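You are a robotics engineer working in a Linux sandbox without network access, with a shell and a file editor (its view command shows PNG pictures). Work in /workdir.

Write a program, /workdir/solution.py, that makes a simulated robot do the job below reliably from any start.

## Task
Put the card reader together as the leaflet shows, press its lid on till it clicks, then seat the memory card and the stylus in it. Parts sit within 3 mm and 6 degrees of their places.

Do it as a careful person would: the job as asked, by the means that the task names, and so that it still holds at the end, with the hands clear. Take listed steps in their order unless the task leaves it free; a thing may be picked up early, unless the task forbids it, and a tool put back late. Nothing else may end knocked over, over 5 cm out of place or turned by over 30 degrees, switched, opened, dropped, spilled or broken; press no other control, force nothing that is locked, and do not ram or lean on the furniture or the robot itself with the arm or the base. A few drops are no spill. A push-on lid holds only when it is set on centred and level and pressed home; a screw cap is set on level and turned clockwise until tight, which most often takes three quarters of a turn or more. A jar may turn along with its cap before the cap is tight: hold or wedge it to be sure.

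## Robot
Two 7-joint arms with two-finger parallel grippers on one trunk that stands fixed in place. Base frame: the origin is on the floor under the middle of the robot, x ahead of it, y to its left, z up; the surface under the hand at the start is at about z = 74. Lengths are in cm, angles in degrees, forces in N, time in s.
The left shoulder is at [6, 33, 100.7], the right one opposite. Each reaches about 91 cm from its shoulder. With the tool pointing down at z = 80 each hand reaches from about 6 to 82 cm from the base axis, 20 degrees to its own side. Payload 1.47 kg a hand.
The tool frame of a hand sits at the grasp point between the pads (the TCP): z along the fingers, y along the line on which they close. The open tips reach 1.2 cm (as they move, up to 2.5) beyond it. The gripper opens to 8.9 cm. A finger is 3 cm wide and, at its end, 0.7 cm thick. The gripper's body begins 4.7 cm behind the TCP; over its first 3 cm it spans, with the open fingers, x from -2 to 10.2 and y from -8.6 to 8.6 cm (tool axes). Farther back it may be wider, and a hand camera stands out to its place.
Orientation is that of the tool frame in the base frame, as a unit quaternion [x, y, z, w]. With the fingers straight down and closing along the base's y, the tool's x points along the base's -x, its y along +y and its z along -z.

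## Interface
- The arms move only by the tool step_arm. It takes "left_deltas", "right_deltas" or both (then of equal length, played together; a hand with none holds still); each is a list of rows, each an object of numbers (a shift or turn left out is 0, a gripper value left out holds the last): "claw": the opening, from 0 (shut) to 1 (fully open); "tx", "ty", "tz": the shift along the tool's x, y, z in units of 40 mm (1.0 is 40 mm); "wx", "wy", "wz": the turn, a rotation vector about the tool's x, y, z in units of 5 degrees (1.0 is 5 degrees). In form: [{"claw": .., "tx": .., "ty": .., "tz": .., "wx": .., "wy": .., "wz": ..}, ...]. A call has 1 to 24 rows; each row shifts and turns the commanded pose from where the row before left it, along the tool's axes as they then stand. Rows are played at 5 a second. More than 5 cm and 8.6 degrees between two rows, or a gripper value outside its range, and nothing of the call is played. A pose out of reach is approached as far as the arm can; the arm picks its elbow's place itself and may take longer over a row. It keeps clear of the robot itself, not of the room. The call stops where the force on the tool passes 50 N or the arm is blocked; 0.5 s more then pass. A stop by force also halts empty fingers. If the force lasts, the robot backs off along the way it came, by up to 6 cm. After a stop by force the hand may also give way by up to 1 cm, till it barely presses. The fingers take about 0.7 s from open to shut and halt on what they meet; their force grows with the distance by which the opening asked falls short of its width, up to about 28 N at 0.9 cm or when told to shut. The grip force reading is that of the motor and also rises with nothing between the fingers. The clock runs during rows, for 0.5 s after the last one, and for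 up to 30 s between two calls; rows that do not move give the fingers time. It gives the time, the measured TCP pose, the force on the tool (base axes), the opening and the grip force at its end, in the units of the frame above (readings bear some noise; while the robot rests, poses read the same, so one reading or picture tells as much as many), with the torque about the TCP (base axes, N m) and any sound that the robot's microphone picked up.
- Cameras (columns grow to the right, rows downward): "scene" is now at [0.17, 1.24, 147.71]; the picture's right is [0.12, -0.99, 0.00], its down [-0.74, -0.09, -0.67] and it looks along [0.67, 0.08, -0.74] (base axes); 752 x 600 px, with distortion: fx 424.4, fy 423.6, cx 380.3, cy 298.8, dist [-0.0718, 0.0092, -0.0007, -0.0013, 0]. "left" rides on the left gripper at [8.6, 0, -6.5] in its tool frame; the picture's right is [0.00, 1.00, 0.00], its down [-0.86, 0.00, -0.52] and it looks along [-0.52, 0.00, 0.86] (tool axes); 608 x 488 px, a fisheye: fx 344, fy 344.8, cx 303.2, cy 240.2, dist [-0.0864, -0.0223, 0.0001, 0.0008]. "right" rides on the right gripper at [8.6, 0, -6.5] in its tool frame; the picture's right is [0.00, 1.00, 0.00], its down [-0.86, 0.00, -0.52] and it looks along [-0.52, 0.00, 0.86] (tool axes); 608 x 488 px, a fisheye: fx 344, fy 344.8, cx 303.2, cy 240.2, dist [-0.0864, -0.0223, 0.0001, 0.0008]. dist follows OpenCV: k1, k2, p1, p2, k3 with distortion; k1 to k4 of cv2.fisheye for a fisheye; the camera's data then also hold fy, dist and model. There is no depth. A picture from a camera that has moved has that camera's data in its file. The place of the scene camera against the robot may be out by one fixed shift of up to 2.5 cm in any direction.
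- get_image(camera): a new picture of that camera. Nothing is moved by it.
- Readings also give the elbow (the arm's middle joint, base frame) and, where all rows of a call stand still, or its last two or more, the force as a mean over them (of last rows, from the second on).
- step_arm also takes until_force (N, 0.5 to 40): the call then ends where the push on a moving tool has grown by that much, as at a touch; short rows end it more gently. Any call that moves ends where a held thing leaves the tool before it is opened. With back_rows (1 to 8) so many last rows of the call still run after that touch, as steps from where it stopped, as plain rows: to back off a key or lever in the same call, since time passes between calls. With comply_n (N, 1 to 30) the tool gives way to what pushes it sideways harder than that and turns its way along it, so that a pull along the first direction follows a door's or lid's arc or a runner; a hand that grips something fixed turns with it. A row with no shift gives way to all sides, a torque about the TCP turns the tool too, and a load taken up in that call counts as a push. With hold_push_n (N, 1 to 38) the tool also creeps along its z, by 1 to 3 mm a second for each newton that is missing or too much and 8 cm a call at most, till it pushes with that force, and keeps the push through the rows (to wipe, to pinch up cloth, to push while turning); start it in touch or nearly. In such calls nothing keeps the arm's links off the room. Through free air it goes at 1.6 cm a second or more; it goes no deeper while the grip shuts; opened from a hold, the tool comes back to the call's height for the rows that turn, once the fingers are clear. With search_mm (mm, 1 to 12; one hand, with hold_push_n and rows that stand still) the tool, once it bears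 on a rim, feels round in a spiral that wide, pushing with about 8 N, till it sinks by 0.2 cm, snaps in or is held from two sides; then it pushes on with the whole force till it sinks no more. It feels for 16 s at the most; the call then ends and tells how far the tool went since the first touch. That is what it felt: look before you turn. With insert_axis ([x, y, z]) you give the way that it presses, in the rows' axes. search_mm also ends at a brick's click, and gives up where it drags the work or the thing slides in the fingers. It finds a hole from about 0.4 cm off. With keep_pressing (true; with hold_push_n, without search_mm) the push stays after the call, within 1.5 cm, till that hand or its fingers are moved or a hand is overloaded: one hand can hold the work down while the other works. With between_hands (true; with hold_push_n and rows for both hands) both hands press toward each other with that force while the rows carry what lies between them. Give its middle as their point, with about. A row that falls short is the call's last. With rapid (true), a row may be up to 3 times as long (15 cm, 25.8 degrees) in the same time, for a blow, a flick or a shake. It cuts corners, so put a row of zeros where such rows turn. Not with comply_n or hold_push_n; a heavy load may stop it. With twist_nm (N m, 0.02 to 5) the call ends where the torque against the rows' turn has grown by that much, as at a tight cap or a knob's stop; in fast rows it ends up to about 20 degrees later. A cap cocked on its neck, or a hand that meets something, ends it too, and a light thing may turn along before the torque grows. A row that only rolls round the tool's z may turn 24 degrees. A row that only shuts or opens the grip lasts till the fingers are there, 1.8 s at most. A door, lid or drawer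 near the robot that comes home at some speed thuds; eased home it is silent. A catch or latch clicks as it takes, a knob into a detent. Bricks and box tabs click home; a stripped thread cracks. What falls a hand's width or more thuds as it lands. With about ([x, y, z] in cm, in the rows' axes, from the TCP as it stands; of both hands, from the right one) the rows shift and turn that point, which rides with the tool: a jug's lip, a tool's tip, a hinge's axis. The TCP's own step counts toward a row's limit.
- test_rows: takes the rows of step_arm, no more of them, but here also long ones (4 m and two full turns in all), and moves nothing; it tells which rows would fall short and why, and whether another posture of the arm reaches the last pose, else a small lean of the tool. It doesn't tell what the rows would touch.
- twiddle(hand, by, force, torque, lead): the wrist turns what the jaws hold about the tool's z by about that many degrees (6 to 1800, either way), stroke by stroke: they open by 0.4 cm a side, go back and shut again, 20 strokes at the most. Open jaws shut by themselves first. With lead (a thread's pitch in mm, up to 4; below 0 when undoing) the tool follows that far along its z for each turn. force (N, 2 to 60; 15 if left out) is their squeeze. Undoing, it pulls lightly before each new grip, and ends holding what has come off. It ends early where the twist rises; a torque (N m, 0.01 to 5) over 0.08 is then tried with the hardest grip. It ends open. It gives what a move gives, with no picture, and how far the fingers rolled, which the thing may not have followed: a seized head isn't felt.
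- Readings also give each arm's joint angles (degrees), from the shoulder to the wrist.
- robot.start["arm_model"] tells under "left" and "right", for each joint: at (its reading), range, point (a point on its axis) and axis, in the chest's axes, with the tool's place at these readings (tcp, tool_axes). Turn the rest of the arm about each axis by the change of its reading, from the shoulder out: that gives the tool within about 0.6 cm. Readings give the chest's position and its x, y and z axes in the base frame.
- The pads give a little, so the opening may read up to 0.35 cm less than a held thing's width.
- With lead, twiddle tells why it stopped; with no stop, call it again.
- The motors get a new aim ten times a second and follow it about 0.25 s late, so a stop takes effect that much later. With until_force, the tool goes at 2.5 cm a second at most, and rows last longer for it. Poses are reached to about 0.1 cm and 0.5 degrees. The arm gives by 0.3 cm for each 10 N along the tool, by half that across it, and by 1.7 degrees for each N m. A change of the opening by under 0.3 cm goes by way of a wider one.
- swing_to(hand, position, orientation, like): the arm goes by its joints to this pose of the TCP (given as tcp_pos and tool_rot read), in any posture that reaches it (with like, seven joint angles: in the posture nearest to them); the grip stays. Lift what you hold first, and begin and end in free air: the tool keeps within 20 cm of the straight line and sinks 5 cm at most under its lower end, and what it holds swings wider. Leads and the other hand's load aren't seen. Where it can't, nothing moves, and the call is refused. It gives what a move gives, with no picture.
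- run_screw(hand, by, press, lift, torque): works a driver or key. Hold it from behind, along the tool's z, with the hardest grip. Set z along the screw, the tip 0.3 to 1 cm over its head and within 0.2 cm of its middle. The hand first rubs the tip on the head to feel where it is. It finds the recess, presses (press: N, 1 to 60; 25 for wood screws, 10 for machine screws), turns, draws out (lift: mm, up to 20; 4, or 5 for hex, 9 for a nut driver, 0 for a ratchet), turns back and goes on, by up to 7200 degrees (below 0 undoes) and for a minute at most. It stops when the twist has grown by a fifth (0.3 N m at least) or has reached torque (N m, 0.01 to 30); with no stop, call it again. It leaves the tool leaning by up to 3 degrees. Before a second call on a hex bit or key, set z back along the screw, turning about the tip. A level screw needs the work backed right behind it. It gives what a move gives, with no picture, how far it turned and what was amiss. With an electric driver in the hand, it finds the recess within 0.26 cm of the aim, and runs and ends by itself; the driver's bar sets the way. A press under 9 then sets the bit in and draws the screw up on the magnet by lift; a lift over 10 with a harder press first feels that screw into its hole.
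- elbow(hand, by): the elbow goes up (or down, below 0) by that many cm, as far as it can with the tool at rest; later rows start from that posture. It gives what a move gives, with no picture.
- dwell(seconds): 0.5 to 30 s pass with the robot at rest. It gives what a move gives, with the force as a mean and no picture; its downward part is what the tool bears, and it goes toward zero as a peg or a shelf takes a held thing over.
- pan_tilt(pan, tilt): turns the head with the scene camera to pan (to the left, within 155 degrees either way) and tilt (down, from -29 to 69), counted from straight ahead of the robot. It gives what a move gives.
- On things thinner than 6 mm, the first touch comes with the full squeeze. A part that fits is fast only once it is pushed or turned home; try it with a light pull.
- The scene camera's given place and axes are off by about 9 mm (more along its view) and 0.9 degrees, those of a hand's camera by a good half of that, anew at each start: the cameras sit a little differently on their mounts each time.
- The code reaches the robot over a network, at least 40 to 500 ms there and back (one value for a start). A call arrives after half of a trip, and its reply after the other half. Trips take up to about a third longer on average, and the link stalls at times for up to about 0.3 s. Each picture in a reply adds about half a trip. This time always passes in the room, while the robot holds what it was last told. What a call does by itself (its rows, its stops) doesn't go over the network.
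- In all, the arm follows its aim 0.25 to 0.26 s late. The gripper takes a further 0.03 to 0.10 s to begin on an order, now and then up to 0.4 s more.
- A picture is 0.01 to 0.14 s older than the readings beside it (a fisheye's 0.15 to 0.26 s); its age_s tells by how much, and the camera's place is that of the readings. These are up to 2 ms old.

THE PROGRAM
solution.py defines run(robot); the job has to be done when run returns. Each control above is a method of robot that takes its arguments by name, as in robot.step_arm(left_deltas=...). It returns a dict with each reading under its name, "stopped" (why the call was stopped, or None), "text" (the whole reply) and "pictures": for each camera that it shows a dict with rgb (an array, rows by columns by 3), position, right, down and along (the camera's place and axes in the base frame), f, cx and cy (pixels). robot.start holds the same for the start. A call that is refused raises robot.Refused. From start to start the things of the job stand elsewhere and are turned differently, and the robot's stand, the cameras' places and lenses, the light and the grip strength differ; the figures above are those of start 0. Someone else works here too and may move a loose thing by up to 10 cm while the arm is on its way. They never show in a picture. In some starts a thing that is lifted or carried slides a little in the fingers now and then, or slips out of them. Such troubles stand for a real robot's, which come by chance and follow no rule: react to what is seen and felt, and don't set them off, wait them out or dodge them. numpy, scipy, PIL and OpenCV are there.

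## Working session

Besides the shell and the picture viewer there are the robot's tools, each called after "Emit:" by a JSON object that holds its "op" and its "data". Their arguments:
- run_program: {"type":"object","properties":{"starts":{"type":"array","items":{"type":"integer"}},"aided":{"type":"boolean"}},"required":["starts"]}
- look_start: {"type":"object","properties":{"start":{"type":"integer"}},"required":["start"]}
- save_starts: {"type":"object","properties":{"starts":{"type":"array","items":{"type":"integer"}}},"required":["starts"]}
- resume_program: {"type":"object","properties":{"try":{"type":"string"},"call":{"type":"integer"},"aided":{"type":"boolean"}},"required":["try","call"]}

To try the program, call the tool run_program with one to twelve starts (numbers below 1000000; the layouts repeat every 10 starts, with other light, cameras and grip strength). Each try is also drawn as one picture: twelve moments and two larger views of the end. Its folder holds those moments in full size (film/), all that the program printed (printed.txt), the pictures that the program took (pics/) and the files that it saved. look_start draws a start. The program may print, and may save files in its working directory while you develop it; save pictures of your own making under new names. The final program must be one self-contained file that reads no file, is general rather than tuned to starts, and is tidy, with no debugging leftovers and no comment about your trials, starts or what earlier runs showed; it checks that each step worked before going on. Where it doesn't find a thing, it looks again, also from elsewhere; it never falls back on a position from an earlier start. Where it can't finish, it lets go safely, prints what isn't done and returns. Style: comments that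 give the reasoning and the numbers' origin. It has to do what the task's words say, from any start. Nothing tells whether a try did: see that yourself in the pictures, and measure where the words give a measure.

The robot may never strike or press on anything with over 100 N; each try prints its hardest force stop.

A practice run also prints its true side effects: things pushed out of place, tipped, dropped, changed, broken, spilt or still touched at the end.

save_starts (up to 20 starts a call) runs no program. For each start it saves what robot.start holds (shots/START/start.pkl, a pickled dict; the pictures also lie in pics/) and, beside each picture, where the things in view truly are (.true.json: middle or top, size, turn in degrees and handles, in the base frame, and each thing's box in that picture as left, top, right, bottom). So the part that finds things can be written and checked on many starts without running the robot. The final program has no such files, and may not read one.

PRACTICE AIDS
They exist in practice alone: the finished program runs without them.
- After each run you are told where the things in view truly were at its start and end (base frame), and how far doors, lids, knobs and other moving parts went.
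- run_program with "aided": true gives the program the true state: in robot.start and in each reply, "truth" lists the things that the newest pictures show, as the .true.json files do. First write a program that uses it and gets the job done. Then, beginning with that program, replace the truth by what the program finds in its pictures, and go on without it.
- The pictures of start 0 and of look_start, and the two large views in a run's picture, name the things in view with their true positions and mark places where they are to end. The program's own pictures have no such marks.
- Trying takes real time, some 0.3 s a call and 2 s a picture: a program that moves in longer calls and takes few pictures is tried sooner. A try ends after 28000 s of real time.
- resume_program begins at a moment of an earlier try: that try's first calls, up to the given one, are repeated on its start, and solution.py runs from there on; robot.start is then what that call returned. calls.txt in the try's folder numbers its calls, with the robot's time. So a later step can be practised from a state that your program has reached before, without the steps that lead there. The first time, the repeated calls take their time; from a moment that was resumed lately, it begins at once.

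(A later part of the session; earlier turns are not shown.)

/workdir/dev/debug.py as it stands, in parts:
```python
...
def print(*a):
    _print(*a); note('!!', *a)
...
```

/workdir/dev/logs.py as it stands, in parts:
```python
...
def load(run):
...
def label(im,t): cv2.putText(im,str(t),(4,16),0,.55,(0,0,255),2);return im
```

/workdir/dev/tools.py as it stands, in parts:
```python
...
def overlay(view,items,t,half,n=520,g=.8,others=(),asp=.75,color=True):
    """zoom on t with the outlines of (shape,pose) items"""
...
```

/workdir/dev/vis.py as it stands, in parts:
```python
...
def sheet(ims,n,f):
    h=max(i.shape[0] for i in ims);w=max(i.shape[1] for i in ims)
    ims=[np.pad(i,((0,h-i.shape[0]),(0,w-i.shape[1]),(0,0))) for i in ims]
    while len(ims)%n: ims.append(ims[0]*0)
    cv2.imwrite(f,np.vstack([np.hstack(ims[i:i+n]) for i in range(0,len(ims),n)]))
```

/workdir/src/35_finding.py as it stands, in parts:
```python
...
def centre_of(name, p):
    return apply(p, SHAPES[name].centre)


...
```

```bash
cd /workdir; cat src/30_vision.py dev/debug.py dev/c.py dev/z.py dev/logs.py
```

```text
# ---------------------------------------------------------------------------
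# Pictures
# ---------------------------------------------------------------------------
def tones(rgb):
    """Lightness and two colour shares. Shade changes the first alone, and contrasts not at all."""
    r, g, b = np.moveaxis(rgb, -1, 0)
    light = (r + g + b) / 3 + 0.12  # the addend keeps the grain in black from being blown up
    return np.stack([0.8 * np.log(light), (r - g) / light, ((r + g) / 2 - b) / light], -1)


class Mount:
    """How a camera really sits, against the place and axes that its pictures give."""

    def __init__(self, error=np.eye(4), shift=1.1, turn=1.2):
        # Before any picture, it may be out by twice what the robot's description says.
        self.error = error.copy()
        self.certainty = np.diag(1 / np.repeat([shift, np.radians(turn)], 3) ** 2)


class View:
    """One picture with its camera. Colours are taken as shares of the table's."""

    def __init__(self, picture, mount, hand=()):
        self.mount, self.hand = mount, list(hand)
        axes = np.array([picture['right'], picture['down'], picture['along']]).T
        self.given = pose(picture['position'], Rotation.from_matrix(axes).as_matrix())
        self.focal = np.array([picture['f'], picture.get('fy', picture['f'])])
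        self.middle = np.array([picture['cx'], picture['cy']])
        self.dist, self.fisheye = picture['dist'], picture['model'] == 'fisheye'
        self.rgb = picture['rgb']
        self.size = np.array(self.rgb.shape[1::-1])
        h, w = self.rgb.shape[:2]
        table = np.median(self.rgb[h // 12:h * 5 // 8:3, w // 6:w * 5 // 6:3], axis=(0, 1))
        self.show(self.rgb / np.maximum(table, 20))

    def show(self, image):
        self.image = image.astype(np.float32)
        self.tones = tones(cv2.GaussianBlur(self.image, (0, 0), 0.7))

    @property
    def camera(self):
        return self.given @ self.mount.error

    def pixels(self, q):
        """Pixels of points in the camera's frame."""
        k = self.dist
        r = np.hypot(q[..., 0], q[..., 1]) + 1e-9
        if self.fisheye:
            a = np.minimum(np.arctan2(r, q[..., 2]), 1.35)  # the polynomial folds back beyond
            a2 = a * a
            scale = a * (1 + a2 * (k[0] + a2 * (k[1] + a2 * (k[2] + a2 * k[3])))) / r
        else:
            z = np.maximum(q[..., 2], r / 1.6)
            a2 = (r / z) ** 2
            scale = (1 + a2 * (k[0] + a2 * k[1])) / z
        return q[..., :2] * scale[..., None] * self.focal + self.middle

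    def project(self, points):
        return self.pixels(apply(inverse(self.camera), points))

    def rays(self, uv):
        """Unit rays through pixels, in the base frame."""
        flat = (np.asarray(uv, float) - self.middle) / self.focal
        a = np.linspace(0, 1.2 if self.fisheye else 1.0, 600)
        along = self.pixels(np.stack([np.sin(a), 0 * a, np.cos(a)], 1))[:, 0]
        a = np.interp(norm(flat, -1), (along - self.middle[0]) / self.focal[0], a)[..., None]
        return np.concatenate([unit(flat) * np.sin(a), np.cos(a)], -1) @ self.camera[:3, :3].T

    def on_level(self, uv, z):
        rays, eye = self.rays(uv), self.camera[:3, 3]
        return eye + rays * ((z - eye[2]) / np.minimum(rays[..., 2:], -0.05))

    def inside(self, uv, border=3):
        ok = ((uv > border) & (uv < self.size - 1 - border)).all(-1)
        if self.fisheye:  # its round field ends 0.9 focal lengths from the middle
            ok &= norm(uv - self.middle, -1) < 0.9 * self.focal[0] - border
        return ok

    def sample(self, uv, image=None):
        uv = uv.astype(np.float32)
        return cv2.remap(self.image if image is None else image, uv[..., 0], uv[..., 1],
                         cv2.INTER_LINEAR, borderMode=cv2.BORDER_REPLICATE)


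def look_through(view, scene, rays):
    """Depth, expected colour and index of the (shape, pose) in the scene that each ray meets."""
    eye = view.camera[:3, 3]
    depth, which = np.full(len(rays), np.inf), np.full(len(rays), -1)
    colour = np.ones((len(rays), 3))
    for index, (shape, p) in enumerate(scene):
        to = apply(p, shape.centre) - eye
        near = np.flatnonzero(to @ to - (rays @ to) ** 2 < shape.radius ** 2)
        if len(near):
            d, n, c = shape.cast(apply(inverse(p), eye), rays[near] @ p[:3, :3])
            first = d < depth[near]
            # Light comes from above: upright faces show 0.6 of a top's brightness.
            shade = 0.6 + 0.4 * np.maximum(n[first] @ p[2, :3], -0.3)
            near = near[first]
            depth[near], which[near], colour[near] = d[first], index, c[first] * shade[:, None]
    return depth, np.maximum(colour, 0.17), which  # with stray light, nothing looks darker


class Outline:
    """The edge points of a shape that a view should show, with the contrast across them."""

    def __init__(self, view, shape, p, others=(), most=600):
        eye = apply(inverse(p), view.camera[:3, 3])
        facing = np.einsum('nij,nj->ni', shape.faces, eye - shape.points) > 0
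        rim = facing[:, 0] != facing[:, 1]
        keep = np.flatnonzero(np.where(shape.hollow, shape.crease,
                                       rim | shape.crease & facing[:, 0]))
        keep = keep[::1 + len(keep) // (2 * most)]
        world = apply(p, shape.points[keep])
        uv = view.project(world)
        along = view.project(world + 0.02 * shape.tangents[keep] @ p[:3, :3].T) - uv
        across = unit(along[:, ::-1] * [1, -1])
        rays = view.rays(np.concatenate([uv - 0.9 * across, uv + 0.9 * across, uv]))
        depth, colour, which = look_through(view, [(shape, p)] + list(others) + view.hand, rays)
        n = len(keep)
        distance = norm(world - view.camera[:3, 3], 1)
        seen = (depth[2 * n:] > distance - 0.06) & view.inside(uv)
        seen &= (which[:n] == 0) | (which[n:2 * n] == 0)
        seen &= np.abs(depth[:2 * n].reshape(2, n) - distance).min(0) < 0.04 * distance
        # A finger may lie behind an edge, but where it covers a part its model is too rough.
        seen &= ((which <= len(others)) | (depth > np.tile(distance, 3))).reshape(3, n).all(0)
        contrast = tones(colour[n:2 * n]) - tones(colour[:n])
        # A colour that is not a number stands for bare metal, which may be light or dark.
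        seen &= ~(norm(contrast, 1) < 0.09)
        seen &= ~np.isnan(colour[:2 * n, 0]).reshape(2, n).all(0) | shape.crease[keep]
        # Where the colours differ, they tell more than lightness, which shadows can reverse.
        coloured = norm(contrast[:, 1:], 1) > 0.25
        contrast[coloured, 0] *= 0.3
        self.view, self.index = view, keep[seen]
        self.points, self.across = shape.points[self.index], across[seen]
        self.metal = np.isnan(contrast[seen, 0])
        self.expected = np.where(self.metal, 0.45, norm(contrast[seen], 1))
        self.direction = unit(np.nan_to_num(contrast[seen]))

    def response(self, step):
        """How much of the change in tone across each edge point (last axis but one) is as expected."""
        return np.where(self.metal, norm(step, -1), (step * self.direction).sum(-1))

    def match(self, p, reach):
        """Looks across each edge point for the picture's edge: offsets in pixels and weights."""
        if not len(self.points):
            return np.zeros(0), np.zeros(0)
        steps = np.arange(-np.ceil(2 * reach) - 5, np.ceil(2 * reach) + 6) / 2
        uv = self.view.project(apply(p, self.points))
        line = uv + steps[:, None, None] * self.across
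        along = self.across[:, ::-1] * [1, -1]
        profile = sum(self.view.sample(line + k * along) for k in (-1, 0, 1)) / 3
        tone, rise, steps = tones(profile), profile[4:] - profile[:-4], steps[2:-2]
        response = self.response(tone[4:] - tone[:-4])
        # Grain gives steps of up to about 0.025; a real edge shows at least 0.3 of the expected one.
        grain = 0.025 / (profile[2:-2].mean(-1) + 0.12)
        strength = np.clip((response - grain) / (0.06 + 0.3 * self.expected), 0, 1)
        strength[1:-1] *= (response[1:-1] >= response[:-2]) & (response[1:-1] > response[2:])
        merit = strength * (response + 0.3) * np.exp(-0.5 * (steps[:, None] / reach) ** 2)
        best, each = merit[2:-2].argmax(0) + 2, np.arange(len(uv))
        # Tones draw an edge toward its dark side, so its exact place is taken from plain colours.
        around = (rise[best + np.arange(-2, 3)[:, None], each] * rise[best, each]).sum(-1)
        peak = around[1:-1].argmax(0)
        a, b, c = (around[peak + k, each] for k in range(3))
        shift = peak - 1 + np.clip(0.5 * (a - c) / np.minimum(a - 2 * b + c, -1e-6), -1, 1)
        strength = strength[best, each]
        return np.where(strength > 0, steps[best] + shift / 2, 0), strength * self.view.inside(uv)


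def nudged(p, step, about):
    """A pose after a small shift and turn (radians) about a point."""
    turn = spin(np.degrees(step[3:]))
    return pose(about + turn @ (p[:3, 3] - about) + step[:3], turn @ p[:3, :3])


class Guess:
    """A thing's pose while it is being fitted, and how far it may be from the first guess.

    slack: shifts (cm) and turns (degrees) along the axes of frame (default: the base's).
    """

    def __init__(self, shape, p, slack, frame=None):
        self.shape, self.pose = shape, p.copy()
        frame = np.kron(np.eye(2), np.eye(3) if frame is None else frame)
        spread = np.r_[slack[:3], np.radians(slack[3:])]
        self.certainty = frame @ np.diag(1 / spread ** 2) @ frame.T
        self.moved = np.zeros(6)
        self.agreement, self.in_sight = 0.0, 0

    @property
    def centre(self):
        return apply(self.pose, self.shape.centre)


def fit(guesses, views, reaches=(8, 4, 2, 1.5), others=(), mounts=(), most=600):
    """Moves the guesses, and the mounts named, till their edges lie on those of the pictures.

    Gauss-Newton on the distances across the edges, with a search that narrows from
    round to round. Leaves in each guess the share of its edge points that were found,
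    and returns how certain all the unknowns are (the inverse of their covariance).
    """
    mounts = list(mounts)
    size = 6 * (len(guesses) + len(mounts))
    moved = [g.moved for g in guesses] + [np.zeros(6) for _ in mounts]
    for reach in reaches:
        outlines = [(i, Outline(v, g.shape, g.pose, most=most, others=list(others) + [
            (h.shape, h.pose) for h in guesses if h is not g]))
            for i, g in enumerate(guesses) for v in views
            if v.inside(v.project(g.centre), -40)]
        for _ in range(3):
            normal, pull = np.zeros((size, size)), np.zeros(size)
            for k, item in enumerate(guesses + mounts):
                normal[6 * k:6 * k + 6, 6 * k:6 * k + 6] = item.certainty
                pull[6 * k:6 * k + 6] = -item.certainty @ moved[k]
            tally = np.zeros((len(guesses), 2))
            for i, outline in outlines:
                view, guess = outline.view, guesses[i]
                offset, weight = outline.match(guess.pose, reach)
                if not len(offset):
                    continue
                tally[i] += (np.minimum(2 * weight, 1) * (np.abs(offset) < 1)).sum(), len(offset)
                # Errors along one edge go together, so a point counts as 2 pixels of noise.
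                weight = weight / (1 + (offset / (0.35 * reach)) ** 2) / max(2.0, reach) ** 2
                world = apply(guess.pose, outline.points)
                q = apply(inverse(view.camera), world)
                uv = view.pixels(q)
                slope = np.stack([((view.pixels(q + 1e-4 * e) - uv) * outline.across).sum(1)
                                  for e in np.eye(3)], 1) / 1e-4
                in_base = slope @ view.camera[:3, :3].T
                rows = np.c_[in_base, np.cross(world - guess.centre, in_base)]
                columns = np.arange(6) + 6 * i
                if view.mount in mounts:
                    rows = np.c_[rows, -slope, -np.cross(q, slope)]
                    first = 6 * (len(guesses) + mounts.index(view.mount))
                    columns = np.r_[columns, np.arange(6) + first]
                normal[np.ix_(columns, columns)] += rows.T @ (rows * weight[:, None])
                pull[columns] += rows.T @ (weight * offset)
            steps = np.linalg.solve(normal, pull).reshape(-1, 6)
            for total, step in zip(moved, steps):
                total += step
            for guess, step in zip(guesses, steps):
                guess.pose = nudged(guess.pose, step, guess.centre)
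            for mount, step in zip(mounts, steps[len(guesses):]):
                mount.error = mount.error @ pose(step[:3], spin(np.degrees(step[3:])))
    for guess, (found, expected) in zip(guesses, tally):
        guess.agreement, guess.in_sight = found / max(expected, 1), expected
    return normal


# ======================= development only =======================
import pickle, traceback, time
np.set_printoptions(precision=2, suppress=True, linewidth=170)
LOG, JOB, _print = [], [], print
OUT = open('notes.txt', 'w')
def note(*a):
    s = ' '.join(str(x) for x in a); LOG.append(('note', s)); OUT.write('[%d] %s\n' % (JOB[0].robot.n if JOB else 0, s)); OUT.flush()
def print(*a):
    _print(*a); note('!!', *a)
def pstr(p): return '%s y%.1f t%.1f' % (p[:3, 3], heading(p[:3, 0]), angle_between(p[:3, 2], UP))
def dstr(a, b):
    d = inverse(a) @ b
    return 'mm%s deg%s' % (np.round(10 * d[:3, 3], 1), np.round(turn_vector(d[:3, :3]), 1))
class Tap:
    def __init__(s, robot): s.r = robot; s.start = robot.start; s.Refused = robot.Refused; s.n = 0; s.truth = {}
    def __getattr__(s, k):
        f = getattr(s.r, k)
        def call(**kw):
            r = f(**kw); s.n += 1
            for t in r.get('truth') or []: s.truth[t['name']] = t
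            LOG.append(('call', s.n, k, {a: (b if not a.endswith('deltas') else len(b)) for a, b in kw.items()}, {a: b for a, b in r.items() if a != 'pictures'}))
            odd = [l for l in r['text'].split('\n') if not l.startswith(('time_s', 'left', 'right', 'chest', 'head pan', 'stopped', 'age_s')) and l.strip()]
            if odd and k != 'get_image': note('   TEXT', odd)
            opt = {a: b for a, b in kw.items() if a in ('until_force', 'hold_push_n', 'search_mm')}
            if r.get('stopped') or 'hold_push_n' in opt:
                side = 'left' if 'left_deltas' in kw else 'right'
                note('   stop', opt, np.array(r[side + '_tcp_pos']), 'F', r[side + '_wrist_force'], 'w', r[side + '_grip_width'], (r.get('stopped') or '').split(';')[0].replace('the force on the tool changed by as much as was asked', 'touch'))
            return r
        return call
_look = Arm.look
def look(s):
    v = _look(s); v.n = s.robot.n; v.side = s.side
    pic = dict(rgb=cv2.imencode('.png', v.rgb)[1], given=v.given, tool=v.tool, error=v.mount.error, focal=v.focal, middle=v.middle, dist=v.dist, n=v.n, side=v.side,
               hand=[(float(np.abs(s.corners[:, 1]).max()), p) for s, p in v.hand[::2]])
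    LOG.append(('view', pic, {k: p.copy() for k, p in JOB[0].things.items()}, s.load, list(JOB[0].seated), set(JOB[0].lost)))
    return v
Arm.look = look
def dump(): pickle.dump(LOG, open('log.pkl', 'wb'))
def watch(cls, name, before=None, after=None):
    f = getattr(cls, name)
    def g(s, *a, **k):
        if before: before(s, *a, **k)
        t = time.process_time(); r = f(s, *a, **k); s.dt = time.process_time() - t
        if after: after(s, r, *a, **k)
        return r
    setattr(cls, name, g)
def _things(s):
    for n, p in s.things.items(): note('   ', n, pstr(p), 'LOST' * (n in s.lost))
    note('   lost', s.lost, 'cpu %.0f' % s.dt)
watch(Job, 'survey', None, lambda s, r: (_things(s), note('mounts', *[np.r_[a.mount.error[:3, 3], turn_vector(a.mount.error[:3, :3])] for a in s.arms])))
watch(Job, 'advance', lambda s, n: note('== advance', n, 'lost', s.lost, 't %.0f' % s.arms[0].reply['time_s']))
watch(Job, 'search', lambda s, n: note('search', n), lambda s, r, n: note('  found', pstr(s.things[n]), 'cpu %.0f' % s.dt))
watch(Job, 'plan', None, lambda s, r, n, direct=True: note('plan', n, None if r is None else (r.arm.side, 'w%.2f' % r.width, 'cost %.1f' % r.cost, 'final' * r.final, 'tilt %.0f->%.0f' % (angle_between((r.start @ r.grasp)[:3, 2], -UP), angle_between((r.goal @ r.grasp)[:3, 2], -UP)), 'goal ' + pstr(r.goal)), 'cpu %.0f' % s.dt))
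watch(Job, 'pick', None, lambda s, r, n, m: note('picked', n, pstr(s.things[n]), 'w %.2f' % m.arm.opening, 'vs plan', dstr(inverse(m.grasp), m.arm.load[1])))
def _pre_sight(s, arm): s.was = (arm.load[1].copy(), s.things['shell'].copy())
watch(Job, 'sight', _pre_sight, lambda s, r, arm: note(' sight held', dstr(s.was[0], arm.load[1]), 'reader', dstr(s.was[1], s.things['shell']), 'home', (r @ s.target(arm))[:3, 3]))
watch(Job, 'insert', None, lambda s, r, arm, g: note(' inserted at', arm.tcp[:3, 3]))
watch(Job, 'set_down', None, lambda s, r, arm, g: note('set down; goal', pstr(g), 'lost', s.lost))
watch(Job, 'inspect', None, lambda s, r, n, arm: note('inspect', n, r, np.array(s.misfit(n)), 'lost', s.lost, 'seated', s.seated))
watch(Job, 'press_lid', None, lambda s, r, arm: note('pressed lid', r))
watch(Job, 'watch', None, lambda s, r, h, tool, pt: note(' watcher', s.other(h).aim[:3, 3] - pt, 'tool y', tool[:3, 1], 'twist %.0f %.0f' % (h.twist, s.other(h).twist)))
watch(Job, 'unload', lambda s, arm: note('unload'))
_fit = fit
def fit(guesses, views, *a, **k):
    r = _fit(guesses, views, *a, **k)
    import sys
    who = sys._getframe(1).f_code.co_name
    if who in ('sight', 'inspect', 'set_down'):
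        names = {id(v): k for k, v in SHAPES.items()}
        note('  fit', who, ' '.join('%s %.2f/%d' % (names[id(g.shape)], g.agreement, g.in_sight) for g in guesses))
    return r
_init = Job.__init__
def _new(s, robot): JOB.append(s); _init(s, robot)
Job.__init__ = _new
_run = run
def run(robot):
    t = time.time()
    try: (globals().get('experiment') or _run)(Tap(robot))
    except Exception: print(traceback.format_exc())
    finally: _print('calls', JOB[0].robot.n, 'real %.0f' % (time.time() - t), 'cpu %.0f' % time.process_time()); dump()
from logs import *
V,C=load(sys.argv[1])
for n in map(int,sys.argv[2].split(',')):
    c=C[n];r=c[4];print(n,c[2],c[3],r.get('stopped'))
    for side in ('left','right'):
        if side+'_deltas' in c[3] or len(sys.argv)>3:
            p=tcp_of(c,side);sh=np.array([6,33*(1 if side=='left' else -1),100.7])
            print('   ',side,p[:3,3],'yaw,lean',yaw_and_lean(p),'q',r[side+'_joint angles'],'elbow',r[side+'_elbow'],'posture',np.array(posture(sh,p)),'w',r[side+'_grip_width'],'F',r[side+'_wrist_force'])
# zooms: run, picture numbers; centred on the held part (or named thing); overlay of the state known at the next picture
from logs import *
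run=sys.argv[1];V,C=load(run);ims=[];half=float(sys.argv[3]) if len(sys.argv)>3 else 4;name=sys.argv[4] if len(sys.argv)>4 else None
keys=sorted(V)
for n in map(int,sys.argv[2].split(',')):
    v=V[n];h=v if v.load else (V[n-1] if n-1 in V and V[n-1].load else None)
    if name: c=centre_of(name,v.things[name]);items=[(SHAPES[name],v.things[name])]
    else: p=h.tool@h.load[1];c=centre_of(h.load[0],p);items=[(SHAPES[h.load[0]],p)]
    ims.append(label(overlay(v,items if len(sys.argv)<6 else [],c,half,n=420,g=.7),n))
sheet(ims,4,'/tmp/a.png')
from tools import *
def load(run):
    L=pickle.load(open(f'/workdir/runs/{run}/log.pkl','rb'));V={};C={};last=None
    class Lazy(dict):
        def __getitem__(s,n):
            e=dict.__getitem__(s,n)
            if isinstance(e,View): return e
            d=e[1];g=d['given']
            v=View(dict(rgb=cv2.imdecode(d['rgb'],1),right=g[:3,0],down=g[:3,1],along=g[:3,2],position=g[:3,3],f=d['focal'][0],fy=d['focal'][1],cx=d['middle'][0],cy=d['middle'][1],dist=d['dist'],model='fisheye'),Mount(d['error']))
            v.tool=d['tool'];v.side=d['side'];v.n=d['n'];v.things=e[2];v.load=e[3];v.hand=[]
            if len(e)>4: v.seated,v.lost=e[4],e[5]
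            for y,p in d['hand']:
                o=round(2*(y-1.42),2);v.hand+=[(finger_shape(o),p),(knuckle_shape(o),p)]
            v.truth={NAMES.get(t['name'],t['name']):t for t in C[n][4].get('truth') or []}
            s[n]=v;return v
    V=Lazy()
    for e in L:
        if e[0]=='view': dict.__setitem__(V,e[1]['n'],e)
        elif e[0]=='call': C[e[1]]=e
    return V,C
def raw(v): return np.ascontiguousarray(v.rgb[::-1,::-1,::-1])
def tcp_of(c,side): r=c[4];return pose(r[side+'_tcp_pos'],Rotation.from_quat(r[side+'_tool_rot']).as_matrix())
def dstr(a, b):
    d = inverse(a) @ b
    return 'mm%s deg%s' % (np.round(10 * d[:3, 3], 1), np.round(turn_vector(d[:3, :3]), 1))
def label(im,t): cv2.putText(im,str(t),(4,16),0,.55,(0,0,255),2);return im
```

```bash
cd /workdir; grep -v '^\[20\]   ' runs/010_start0/notes.txt | cut -c1-220 | head -150
```

```text
[20] mounts [ 0.07 -0.21  0.6  -0.39 -0.56  0.45] [-0.3  -0.18  0.68 -0.51  0.27  0.26]
[20] == advance shell lost set() t 30
[20] plan stylus ('left', 'w2.68', 'cost 11.3', '', 'tilt 21->15', 'goal [ 40.27 -15.99  75.05] y150.0 t90.0') cpu 8
[28] picked stylus [69.49  0.99 75.57] y-13.1 t83.7 w 2.79 vs plan mm[-0.  -1.  -0.1] deg[-0. -0.  0.]
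[32]   fit set_down stylus 0.42/151
[33]    stop {'until_force': 3.0} [43.83 -9.84 77.68] F [0.3, -0.2, 0.2] w 2.79 stopped in row 10 (left hand): touch
[37] set down; goal [ 40.27 -15.99  75.05] y150.0 t90.0 lost set()
[37] == advance shell lost set() t 104
[37] plan shell ('right', 'w5.00', 'cost 4.1', 'final', 'tilt 15->15', 'goal [40.  4. 74.] y0.0 t0.0') cpu 1
[47] !! shell: the fingers missed the shell
[51] == advance shell lost {'shell'} t 130
[51] search shell
[58]   found [67.71 -0.99 74.  ] y-98.5 t0.0 cpu 5
[58] == advance shell lost set() t 149
[58] plan shell ('right', 'w5.00', 'cost 4.1', 'final', 'tilt 15->15', 'goal [40.  4. 74.] y0.0 t0.0') cpu 1
[66] picked shell [67.69 -1.03 74.  ] y-98.4 t0.0 w 5.04 vs plan mm[ 0.   0.  -1.2] deg[-0. -0.  0.]
[69]   fit set_down shell 0.62/419
[70]    stop {'until_force': 3.0} [40.46  4.07 77.2 ] F [-0.2, 0.2, -0.1] w 5.04 stopped in row 11 (right hand): touch
[74] set down; goal [40.  4. 74.] y0.0 t0.0 lost set()
[74] == advance board lost set() t 149
[74] plan board ('right', 'w0.78', 'cost 3.8', 'final', 'tilt 0->0', 'goal [38.55  4.11 74.7 ] y0.3 t0.0') cpu 1
[81] picked board [58.29 -1.81 74.  ] y-156.3 t0.0 w 0.80 vs plan mm[-0.   0.   0.1] deg[0. 0. 0.]
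[86]  watcher [ 6.96 12.42 11.77] tool y [-0.01  1.   -0.  ] twist 132 36
[89]   fit sight board 0.74/689 shell 0.55/524
[89]  sight held mm[-0.1  0.1 -0.4] deg[-0.1  0.1  0.2] reader mm[ 0.2  0.2 -0.3] deg[0.1 0.  0. ] home [38.39  5.26 78.14]
[89]  watcher [ 6.96 12.42 11.77] tool y [-0.  1.  0.] twist 131 36
[91]    stop {'until_force': 3.0} [38.37  5.28 78.11] F [0.1, -0.8, 1.1] w 0.8 stopped in row 14 (right hand): touch
[91]  inserted at [38.37  5.28 78.11]
[96]   fit inspect board 0.74/871 shell 0.61/790
[96] inspect board True [ 0.02 -0.02  0.56  0.04] lost set() seated ['shell']
[96] == advance battery lost set() t 216
[96] plan battery ('right', 'w2.80', 'cost 4.2', 'final', 'tilt 0->0', 'goal [42.86  3.33 74.24] y0.1 t0.0') cpu 4
[106] picked battery [53.76 14.25 74.  ] y172.5 t0.0 w 2.78 vs plan mm[-0.  -0.   0.3] deg[0. 0. 0.]
[111]  watcher [ 7.09 12.4  11.8 ] tool y [-0.  1. -0.] twist 135 67
[114]   fit sight battery 0.56/143 board 0.70/901 shell 0.58/652
[114]  sight held mm[-2.4 -0.1  0.4] deg[-0.   9.2 -0.6] reader mm[-0.2 -0.   0.4] deg[-0.  0. -0.] home [42.48  3.3  78.  ]
[114]  watcher [ 7.09 12.4  11.8 ] tool y [-0.01  1.   -0.  ] twist 135 67
[116]    stop {'until_force': 3.0} [42.52  3.29 78.48] F [-1.0, -0.3, 0.8] w 2.78 stopped in row 6 (right hand): touch
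[118]    stop {'until_force': 3.0} [42.52  3.31 78.23] F [-0.4, 0.3, 0.4] w 2.78 stopped in row 11 (right hand): touch
[119]    stop {'until_force': 8} [42.55  3.29 78.23] F [0.0, 0.0, 0.3] w 2.78 stopped in row 7 (right hand): touch
[119]  inserted at [42.55  3.29 78.23]
[124]   fit inspect battery 0.94/170 board 0.78/849 shell 0.59/670
[124] inspect battery True [ 0.04 -0.05  0.34  0.13] lost set() seated ['shell', 'board']
[124] == advance sleeve lost set() t 272
[124] plan sleeve ('right', 'w1.10', 'cost 5.1', 'final', 'tilt 0->0', 'goal [43.01  5.64 74.28] y0.6 t0.0') cpu 3
[133] picked sleeve [49.32 -4.74 74.  ] y-19.5 t0.0 w 1.07 vs plan mm[-0.  -0.  -0.7] deg[0. 0. 0.]
[137]  watcher [-0.05 14.3  11.75] tool y [-0.01  1.    0.  ] twist 132 47
[140]   fit sight sleeve 0.69/196 board 0.58/884 shell 0.54/600
[140]  sight held mm[-0.9 -0.2 -0.4] deg[-0.3 -0.6 -0.1] reader mm[-0.4  0.  -0.4] deg[ 0.1 -0.1  0.4] home [43.15  5.62 79.  ]
[140]  watcher [-0.05 14.3  11.75] tool y [-0.01  1.    0.01] twist 132 47
[142]    stop {'until_force': 3.0} [43.2   5.66 78.99] F [-0.7, 0.1, 0.0] w 1.07 stopped in row 13 (right hand): touch
[142]  inserted at [43.2   5.66 78.99]
[147]   fit inspect sleeve 0.73/260 board 0.54/892 shell 0.55/587
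[147] inspect sleeve True [ 0.07 -0.07  1.49  0.  ] lost set() seated ['shell', 'board', 'battery']
[147] == advance button lost set() t 323
[147] plan button ('right', 'w1.28', 'cost 4.9', 'final', 'tilt 0->0', 'goal [37.43  3.34 75.23] y106.1 t0.0') cpu 4
[156] picked button [52.35 -0.16 74.  ] y-146.4 t0.0 w 1.28 vs plan mm[-0.  -0.  -1.1] deg[0. 0. 0.]
[160]  watcher [ 7.23 12.35 11.75] tool y [-0.96 -0.28  0.  ] twist -103 36
[163]   fit sight button 0.56/232 board 0.68/724
[163]  sight held mm[-0.9 -0.  -0.6] deg[-0.4  1.2 -0. ] reader mm[-0.4  0.4 -0. ] deg[-0.  -0.  -0.1] home [37.61  2.61 78.72]
[163]  watcher [ 7.23 12.35 11.75] tool y [-0.96 -0.28  0.01] twist -103 36
[165]    stop {'until_force': 3.0} [37.53  2.67 78.84] F [-0.1, -0.8, 0.2] w 1.28 stopped in row 11 (right hand): touch
[166]    stop {'until_force': 8} [37.58  2.69 78.83] F [-0.4, -1.4, 0.4] w 1.28 stopped in row 6 (right hand): touch
[166]  inserted at [37.58  2.69 78.83]
[171]   fit inspect button 0.75/318 board 0.72/696
[171] inspect button True [0.05 0.09 0.93 0.  ] lost set() seated ['shell', 'board', 'battery', 'sleeve']
[171] == advance pipe lost set() t 374
[171] plan pipe ('right', 'w0.98', 'cost 4.3', 'final', 'tilt 0->0', 'goal [39.42  3.36 74.79] y0.4 t0.0') cpu 3
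[180] picked pipe [ 68.36 -18.54  74.  ] y161.5 t0.0 w 1.00 vs plan mm[-0.  -0.   0.2] deg[0. 0. 0.]
[184]  watcher [10.11 10.17 11.8 ] tool y [-0.01  1.   -0.  ] twist 133 62
[187]   fit sight pipe 0.41/155 board 0.71/640
[187]  sight held mm[-3.3  0.2  0.4] deg[-0.1 25.6  0.1] reader mm[ 0.5 -0.2 -0. ] deg[0.  0.  0.3] home [38.69  3.3  78.11]
[187] !! pipe: the pipe has slid too far in the fingers
[191] == advance pipe lost set() t 430
[191] unload
[195]   fit set_down pipe 0.51/139
[196]    stop {'until_force': 3.0} [ 47.23 -21.47  77.51] F [0.5, 0.7, 0.8] w 1.0 stopped in row 17 (right hand): touch
[200] set down; goal [ 47. -21.  74.] y120.0 t0.0 lost set()
[200] == advance pipe lost set() t 440
[200] plan pipe ('left', 'w0.98', 'cost 5.9', 'final', 'tilt 15->15', 'goal [39.48  3.34 74.79] y-179.3 t0.0') cpu 3
[208] picked pipe [ 47.22 -21.39  74.  ] y14.2 t0.0 w 0.96 vs plan mm[-0. -0. -1.] deg[ 0.  0. -0.]
[213]  watcher [ -0.02 -14.18  11.71] tool y [ 0.01 -1.    0.  ] twist -1 -75
[216]   fit sight pipe 0.57/194 board 0.70/637
[216]  sight held mm[ 0.1  0.  -0.5] deg[-0.2  3.6  0.1] reader mm[-0.1 -0.7  0. ] deg[-0.  -0.  -0.5] home [40.33  3.32 78.94]
[216]  watcher [ -0.02 -14.18  11.71] tool y [ 0.01 -1.    0.01] twist -1 -75
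[218]    stop {'until_force': 3.0} [40.33  3.23 78.91] F [-0.2, -0.1, -0.1] w 0.96 stopped in row 14 (left hand): touch
[218]  inserted at [40.33  3.23 78.91]
[223]   fit inspect pipe 0.65/228 board 0.73/613
[223] inspect pipe True [ 0.05 -0.03  0.62  0.  ] lost set() seated ['shell', 'board', 'battery', 'sleeve']
[223] == advance button lost set() t 513
[223] plan button ('right', 'w1.28', 'cost 23.5', '', 'tilt 33->60', 'goal [ 47.55 -21.95  74.65] y-112.5 t90.0') cpu 10
[229] !! button: the button lies differently from what was thought
[233] == advance button lost set() t 543
[233] plan button ('left', 'w1.28', 'cost 5.4', 'final', 'tilt 12->15', 'goal [37.39  3.26 75.25] y-179.7 t0.0') cpu 3
[241] picked button [37.51  3.25 75.37] y-172.0 t1.8 w 1.31 vs plan mm[-0.   0.   0.8] deg[ 0.  0. -0.]
[245]  watcher [  0.07 -14.14  11.73] tool y [ 0.01 -1.    0.  ] twist 0 -72
[248]   fit sight button 0.72/222 board 0.74/731
[248]  sight held mm[ 0.7 -0.3 -0.4] deg[-0.6 -4.6  0.1] reader mm[ 0.6  0.2 -0. ] deg[0.  0.  0.1] home [36.62  3.24 79.34]
[248]  watcher [  0.07 -14.14  11.73] tool y [ 0.01 -1.    0.01] twist 0 -72
[250]    stop {'until_force': 3.0} [36.64  3.24 79.39] F [0.1, -0.8, 0.1] w 1.31 stopped in row 11 (left hand): touch
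[250]  inserted at [36.64  3.24 79.39]
[255]   fit inspect button 0.82/331 board 0.68/656
[255] inspect button True [0.02 0.04 1.39 0.  ] lost set() seated ['shell', 'board', 'battery', 'sleeve', 'pipe']
[255] == advance lid lost set() t 592
[255] plan lid ('left', 'w5.60', 'cost 3.8', 'final', 'tilt 0->0', 'goal [40.2   4.08 74.23] y1.3 t0.0') cpu 1
[264] picked lid [72.26 12.45 74.  ] y-98.1 t0.0 w 5.60 vs plan mm[ 0.   0.  -0.5] deg[0. 0. 0.]
[269]  watcher [ -0.02 -14.19  11.79] tool y [-0.02  1.    0.  ] twist -159 -71
[272]   fit sight lid 0.61/817 shell 0.48/442 battery 0.63/85
[272]  sight held mm[ 1.4  0.4 -0.1] deg[ 0.4 -0.1  0. ] reader mm[-0.8  0.8 -0.1] deg[ 0.   0.  -0.1] home [39.98  4.14 77.64]
[272]  watcher [ -0.02 -14.19  11.79] tool y [-0.02  1.   -0.01] twist -159 -71
[274]    stop {'until_force': 3.0} [39.96  4.09 78.16] F [0.9, -0.2, 1.4] w 5.6 stopped in row 11 (left hand): touch
[274]  inserted at [39.96  4.09 78.16]
[280]  watcher [  9.91 -10.02  11.71] tool y [-0.02  1.    0.  ] twist -158 -49
[282]    stop {'until_force': 3.0} [40.14  4.15 79.56] F [0.0, 0.4, 0.4] w 3.57 stopped in row 13 (left hand): touch
[283]    TEXT ['heard: snap']
[283]    stop {'hold_push_n': 12} [40.24  4.08 79.44] F [-1.8, 0.7, 11.7] w 3.64 
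[284]    stop {'hold_push_n': 24} [40.36  3.99 79.39] F [-2.9, 2.5, 23.1] w 3.75 
[285]    stop {'hold_push_n': 36} [40.5   3.9  79.33] F [-5.1, 3.1, 35.1] w 3.89 
[286]    stop {} [40.54  3.97 79.45] F [-0.5, 0.4, 3.3] w 3.56 stopped in row 2 (left hand): the held thing left the tool
[287] pressed lid False
[289]   fit inspect lid 0.71/931 shell 0.45/145 battery 0.00/0
[289] inspect lid False [0.31 0.27 0.19 0.76] lost set() seated ['shell', 'board', 'battery', 'sleeve', 'pipe', 'button']
[289] == advance lid lost set() t 678
[289] plan lid ('right', 'w5.60', 'cost 3.4', 'final', 'tilt 0->0', 'goal [40.44  4.23 74.31] y1.9 t0.0') cpu 1
[298] picked lid [40.35  3.94 74.48] y1.3 t0.2 w 5.60 vs plan mm[-0.  -0.   0.5] deg[0. 0. 0.]
[302]  watcher [ 0.07 14.25 11.69] tool y [-0.03  1.    0.  ] twist 125 46
[305]   fit sight lid 0.54/841 shell 0.01/453 battery 0.01/81
[305] !! lid: the reader is not where it was
[309] == advance lid lost {'board'} t 718
[309] search board
[348] !! lid: the board is nowhere to be seen
[352] == advance battery lost {'board', 'pipe', 'sleeve', 'battery', 'button'} t 802
[352] search board
[390] !! battery: the board is nowhere to be seen
[394] == advance battery lost {'board', 'pipe', 'sleeve', 'battery', 'button'} t 877
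[394] search board
[432] !! battery: the board is nowhere to be seen
[436] == advance battery lost {'board', 'pipe', 'sleeve', 'battery', 'button'} t 950
[436] search board
[474] !! battery: the board is nowhere to be seen
[478] == advance battery lost {'board', 'pipe', 'battery', 'button'} t 1024
[478] search board
[516] !! battery: the board is nowhere to be seen
[520] == advance battery lost {'board', 'pipe', 'battery', 'button'} t 1098
[520] search board
[558] !! battery: the board is nowhere to be seen
[562] == advance battery lost {'board', 'pipe', 'battery', 'button'} t 1172
[562] search board
[600] !! battery: the board is nowhere to be seen
[604] == advance battery lost {'board', 'pipe', 'battery', 'button'} t 1247
```

```bash
cd /workdir; for s in 1 3 8; do echo "=== $s"; grep -n -A28 "== advance lid" runs/010_start$s/notes.txt | grep -v watcher | cut -c1-200 | head -40; done; OMP_NUM_THREADS=1 python dev/z.py 010_start0 288,289,271,272 7 lid
```

```text
=== 1
100:[204] == advance lid lost set() t 480
101-[204] plan lid ('left', 'w5.60', 'cost 3.4', 'final', 'tilt 0->0', 'goal [41.15 -4.11 74.36] y0.2 t0.0') cpu 1
102-[213] picked lid [73.76 42.94 73.99] y-2.8 t0.0 w 5.56 vs plan mm[-0.  -0.  -1.1] deg[-0. -0. -0.]
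104-[221]   fit sight lid 0.66/827 shell 0.48/414 battery 0.57/125
105-[221]  sight held mm[-0.7 -0.1  0.2] deg[-0.2 -0.1 -0.1] reader mm[-0.4  1.6 -0.7] deg[-0.   0.1 -0.3] home [40.92 -4.08 77.81]
107-[223]    stop {'until_force': 3.0} [41.02 -4.11 78.59] F [0.1, -0.3, -0.8] w 5.56 stopped in row 8 (left hand): touch
108-[225]    stop {'until_force': 3.0} [40.97 -4.03 78.21] F [0.2, 0.3, 0.4] w 5.56 stopped in row 12 (left hand): touch
109-[225]  inserted at [40.97 -4.03 78.21]
111-[233]    stop {'until_force': 3.0} [41.26 -4.07 79.59] F [0.1, 0.3, 0.3] w 3.62 stopped in row 12 (left hand): touch
112-[234]    stop {'hold_push_n': 12} [41.37 -4.15 79.5 ] F [-2.1, 1.6, 12.8] w 3.65 
113-[235]    TEXT ['heard: snap']
114-[235]    stop {'hold_push_n': 24} [41.51 -4.22 79.37] F [-4.5, 2.2, 22.7] w 3.77 
115-[236]    stop {'hold_push_n': 36} [41.72 -4.29 79.34] F [-6.7, 2.7, 35.7] w 3.79 
116-[237]    stop {} [41.2  -4.09 79.59] F [0.2, -0.5, 0.9] w 3.59 stopped in row 6 (left hand): the held thing left the tool
117-[238] pressed lid False
118-[240]   fit inspect lid 0.79/904 shell 0.52/143 battery 0.00/0
119-[240] inspect lid False [0.14 0.28 0.21 0.53] lost set() seated ['shell', 'board', 'battery', 'sleeve', 'button', 'pipe']
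120:[240] == advance lid lost set() t 573
121-[240] plan lid ('left', 'w5.60', 'cost 3.4', 'final', 'tilt 0->0', 'goal [41.14 -3.85 74.3 ] y-0.6 t0.0') cpu 1
122-[249] picked lid [41.27 -4.13 74.63] y0.1 t0.8 w 5.62 vs plan mm[-0.  -0.   0.5] deg[0. 0. 0.]
124-[256]   fit sight lid 0.54/804 shell 0.01/417 battery 0.10/86
125-[256] !! lid: the reader is not where it was
126:[260] == advance lid lost {'board'} t 615
127-[260] search board
128-[296] !! lid: the board is nowhere to be seen
129-[300] == advance battery lost {'pipe', 'battery', 'board', 'button', 'sleeve'} t 698
130-[300] search board
131-[335] !! battery: the board is nowhere to be seen
132-[339] == advance battery lost {'pipe', 'battery', 'board', 'button', 'sleeve'} t 773
133-[339] search board
134-[374] !! battery: the board is nowhere to be seen
135-[378] == advance battery lost {'pipe', 'battery', 'board', 'button', 'sleeve'} t 849
136-[378] search board
137-[413] !! battery: the board is nowhere to be seen
138-[417] == advance battery lost {'pipe', 'battery', 'board', 'button', 'sleeve'} t 923
139-[417] search board
140-[452] !! battery: the board is nowhere to be seen
141-[456] == advance battery lost {'pipe', 'battery', 'board', 'button', 'sleeve'} t 999
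142-[456] search board
143-[491] !! battery: the board is nowhere to be seen
=== 3
79:[151] == advance lid lost set() t 340
80-[151] plan lid ('left', 'w5.60', 'cost 3.2', 'final', 'tilt 0->0', 'goal [44.96 -6.99 74.3 ] y-0.5 t0.0') cpu 1
81-[159] picked lid [58.64  6.52 73.99] y173.4 t0.0 w 5.60 vs plan mm[ 0.  -0.  -0.4] deg[0. 0. 0.]
83-[166]   fit sight lid 0.73/927 shell 0.47/423 battery 0.49/83
84-[166]  sight held mm[ 1.3  0.6 -0.6] deg[ 0.1 -0.1  0. ] reader mm[ 1.5 -0.5 -0.8] deg[-0.  -0.   0.1] home [44.99 -7.1  77.69]
86-[168]    stop {'until_force': 3.0} [44.95 -7.16 78.15] F [-0.1, -0.2, 1.0] w 5.6 stopped in row 11 (left hand): touch
87-[168]  inserted at [44.95 -7.16 78.15]
89-[173]    stop {'until_force': 3.0} [45.14 -7.25 79.59] F [-0.9, 1.0, 1.0] w 3.61 stopped in row 13 (left hand): touch
90-[174]    stop {'hold_push_n': 12} [45.18 -7.34 79.51] F [-0.3, 1.0, 10.8] w 3.61 
91-[175]    TEXT ['heard: snap']
92-[175]    stop {'hold_push_n': 24} [45.22 -7.42 79.38] F [-1.8, 4.0, 23.3] w 3.72 
93-[176]    stop {'hold_push_n': 36} [45.29 -7.6  79.35] F [-2.2, 4.6, 35.7] w 3.8 
94-[177]    stop {} [45.33 -7.58 79.48] F [0.5, 0.1, 2.3] w 3.5 stopped in row 3 (left hand): the held thing left the tool
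95-[178] pressed lid False
96-[180]   fit inspect lid 0.78/887 shell 0.33/114 battery 0.00/0
97-[180] inspect lid False [0.51 0.25 0.23 0.02] lost {'button'} seated ['shell', 'board', 'battery']
98-[180] == advance sleeve lost {'button'} t 419
99-[180] plan sleeve None cpu 8
100-[180] plan lid ('left', 'w5.60', 'cost 7.0', '', 'tilt 0->0', 'goal [ 47. -24.  74.] y120.0 t0.0') cpu 3
101-[182] !! sleeve: the left arm did not arrive: fell short
102-[186] == advance sleeve lost {'button'} t 444
103-[186] plan sleeve None cpu 9
104-[186] plan lid ('left', 'w5.60', 'cost 7.0', '', 'tilt 0->0', 'goal [ 47. -24.  74.] y120.0 t0.0') cpu 4
105-[187] !! sleeve: the left arm did not arrive: fell short
106-[191] == advance sleeve lost {'button'} t 461
107-[191] plan sleeve None cpu 9
=== 8
99:[216] == advance lid lost set() t 608
100-[216] plan lid ('right', 'w5.60', 'cost 3.3', 'final', 'tilt 0->0', 'goal [43.87 -1.68 74.31] y-0.8 t0.0') cpu 1
101-[221] !! lid: the lid is not where it was
102:[225] == advance lid lost {'lid'} t 630
103-[225] search lid
104-[230]   found [52.05 20.8  74.  ] y60.8 t0.0 cpu 5
105:[230] == advance lid lost set() t 647
106-[230] plan lid ('left', 'w5.60', 'cost 3.5', 'final', 'tilt 0->0', 'goal [43.81 -1.68 74.31] y-1.3 t0.0') cpu 1
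107-[237] picked lid [52.07 20.8  74.  ] y60.8 t0.0 w 5.61 vs plan mm[ 0.  0. -2.] deg[0. 0. 0.]
109-[244]   fit sight lid 0.60/840 shell 0.47/428 battery 0.57/85
110-[244]  sight held mm[-1.2  0.2 -0.2] deg[0.2 0.2 0. ] reader mm[ 1.2 -0.7 -0.6] deg[-0.  -0.1  0.4] home [44.03 -1.81 77.84]
112-[246]    stop {'until_force': 3.0} [44.04 -1.93 78.28] F [-0.2, 0.2, 0.2] w 5.61 stopped in row 11 (left hand): touch
113-[246]  inserted at [44.04 -1.93 78.28]
115-[254]    stop {'until_force': 3.0} [43.97 -1.8  79.58] F [0.3, 0.2, 0.2] w 3.64 stopped in row 13 (left hand): touch
116-[255]    stop {'hold_push_n': 12} [44.17 -2.07 79.47] F [-1.4, 0.4, 11.2] w 3.68 
117-[256]    TEXT ['heard: snap']
118-[256]    stop {'hold_push_n': 24} [44.25 -2.15 79.29] F [-3.0, 2.9, 23.3] w 3.89 
119-[257]    stop {'hold_push_n': 36} [44.42 -2.22 79.22] F [-5.3, 4.8, 34.2] w 4.04 
120-[258]    stop {} [43.83 -1.75 79.93] F [-0.2, -0.5, 0.0] w 3.57 stopped in row 8 (left hand): the held thing left the tool
121-[259] pressed lid False
122-[261]   fit inspect lid 0.73/944 shell 0.40/125 battery 0.00/0
123-[261] inspect lid False [0.28 0.22 0.13 0.05] lost set() seated ['shell', 'board', 'battery', 'sleeve', 'button', 'pipe']
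124:[261] == advance lid lost set() t 734
125-[261] plan lid ('left', 'w5.60', 'cost 3.4', 'final', 'tilt 0->0', 'goal [44.09 -1.75 74.32] y-0.8 t0.0') cpu 1
126-[269] picked lid [43.96 -2.02 74.6 ] y-0.8 t0.2 w 5.59 vs plan mm[-0.   0.   0.1] deg[0. 0. 0.]
128-[276]   fit sight lid 0.51/776 shell 0.03/453 battery 0.01/84
129-[276] !! lid: the reader is not where it was
130:[280] == advance lid lost {'board'} t 781
131-[280] search board
132-[317] !! lid: the board is nowhere to be seen
133-[321] == advance battery lost {'pipe', 'battery', 'board', 'sleeve', 'button'} t 882
134-[321] search board
135-[357] !! battery: the board is nowhere to be seen
136-[361] == advance battery lost {'pipe', 'battery', 'board', 'sleeve', 'button'} t 975
137-[361] search board
138-[397] !! battery: the board is nowhere to be seen
139-[401] == advance battery lost {'pipe', 'battery', 'board', 'sleeve', 'button'} t 1068
140-[401] search board
141-[437] !! battery: the board is nowhere to be seen
142-[441] == advance battery lost {'pipe', 'battery', 'board', 'sleeve', 'button'} t 1162
```

View /tmp/a.png

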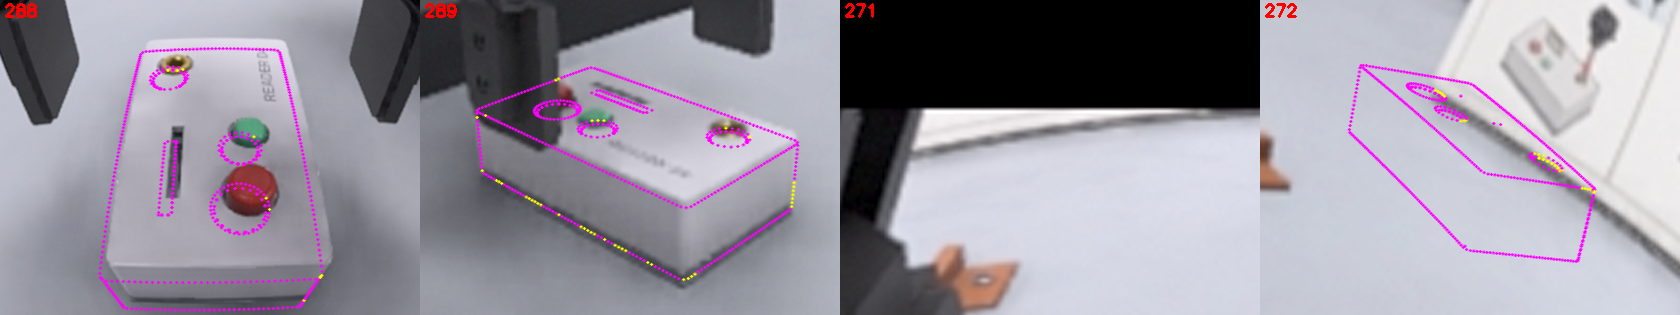

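```bash
cd /workdir; ls runs/010_start0 runs/010_start0/film | head -40; cat > dev/t9.py <<'E'
from logs import *
ims=[]
for run,n in (('010_start0',289),('010_start1',240),('010_start3',180),('010_start8',261)):
    V,C=load(run)
    for k in (n-1,n):
        v=V[k]
        print(run,k,{a:(b.get('middle'),b.get('size'),b.get('turn')) for a,b in v.truth.items() if a in('lid','shell','sleeve','button','pipe')})
    v=V[n];c=centre_of('lid',v.things['lid'])
    ims.append(label(overlay(v,[],c,6.5,n=800,g=.7),n))
print(v.truth.get('lid'))
sheet(ims,2,'/tmp/a.png')
E
OMP_NUM_THREADS=1 python dev/t9.py
```

```text
runs/010_start0:
calls.txt
film
film.png
log.pkl
notes.txt
pics
printed.txt
solution.py

runs/010_start0/film:
00_0s.png
01_35s.png
02_118s.png
03_172s.png
04_287s.png
05_410s.png
06_634s.png
07_874s.png
08_1086s.png
09_1274s.png
10_1569s.png
11_1788s.png
010_start0 288 {'shell': (None, [9.6, 5.6, 1.3], None), 'sleeve': (None, [1.1, 1.1, 2.8], None), 'button': (None, [1.3, 1.3, 2.2], None), 'pipe': (None, [1.0, 1.0, 2.4], None), 'lid': (None, [9.6, 5.6, 2.4], None)}
010_start0 289 {'shell': (None, [9.6, 5.6, 1.3], None), 'sleeve': (None, [1.1, 1.1, 2.8], None), 'button': (None, [1.3, 1.3, 2.2], None), 'pipe': (None, [1.0, 1.0, 2.4], None), 'lid': (None, [9.6, 5.6, 2.4], None)}
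010_start1 239 {'shell': (None, [9.6, 5.6, 1.3], None), 'sleeve': (None, [1.1, 1.1, 2.8], None), 'button': (None, [1.3, 1.3, 2.2], None), 'pipe': (None, [1.0, 1.0, 2.4], None), 'lid': (None, [9.6, 5.6, 2.4], None)}
010_start1 240 {'shell': (None, [9.6, 5.6, 1.3], None), 'sleeve': (None, [1.1, 1.1, 2.8], None), 'button': (None, [1.3, 1.3, 2.2], None), 'pipe': (None, [1.0, 1.0, 2.4], None), 'lid': (None, [9.6, 5.6, 2.4], None)}
010_start3 179 {'shell': (None, [9.6, 5.6, 1.3], None), 'sleeve': (None, [1.1, 1.1, 2.8], None), 'button': (None, [1.3, 1.3, 2.2], None), 'pipe': (None, [1.0, 1.0, 2.4], None), 'lid': (None, [9.6, 5.6, 2.4], None)}
010_start3 180 {'shell': (None, [9.6, 5.6, 1.3], None), 'sleeve': (None, [1.1, 1.1, 2.8], None), 'button': (None, [1.3, 1.3, 2.2], None), 'pipe': (None, [1.0, 1.0, 2.4], None), 'lid': (None, [9.6, 5.6, 2.4], None)}
010_start8 260 {'shell': (None, [9.6, 5.6, 1.3], None), 'sleeve': (None, [1.1, 1.1, 2.8], None), 'button': (None, [1.3, 1.3, 2.2], None), 'pipe': (None, [1.0, 1.0, 2.4], None), 'lid': (None, [9.6, 5.6, 2.4], None)}
010_start8 261 {'shell': (None, [9.6, 5.6, 1.3], None), 'sleeve': (None, [1.1, 1.1, 2.8], None), 'button': (None, [1.3, 1.3, 2.2], None), 'pipe': (None, [1.0, 1.0, 2.4], None), 'lid': (None, [9.6, 5.6, 2.4], None)}
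{'name': 'reader lid', 'centre': [44.0, -2.1, 75.8], 'size': [9.6, 5.6, 2.4], 'yaw': -1.0, 'tilt': 0, 'foot_top_z': [74.6, 77.0]}
```

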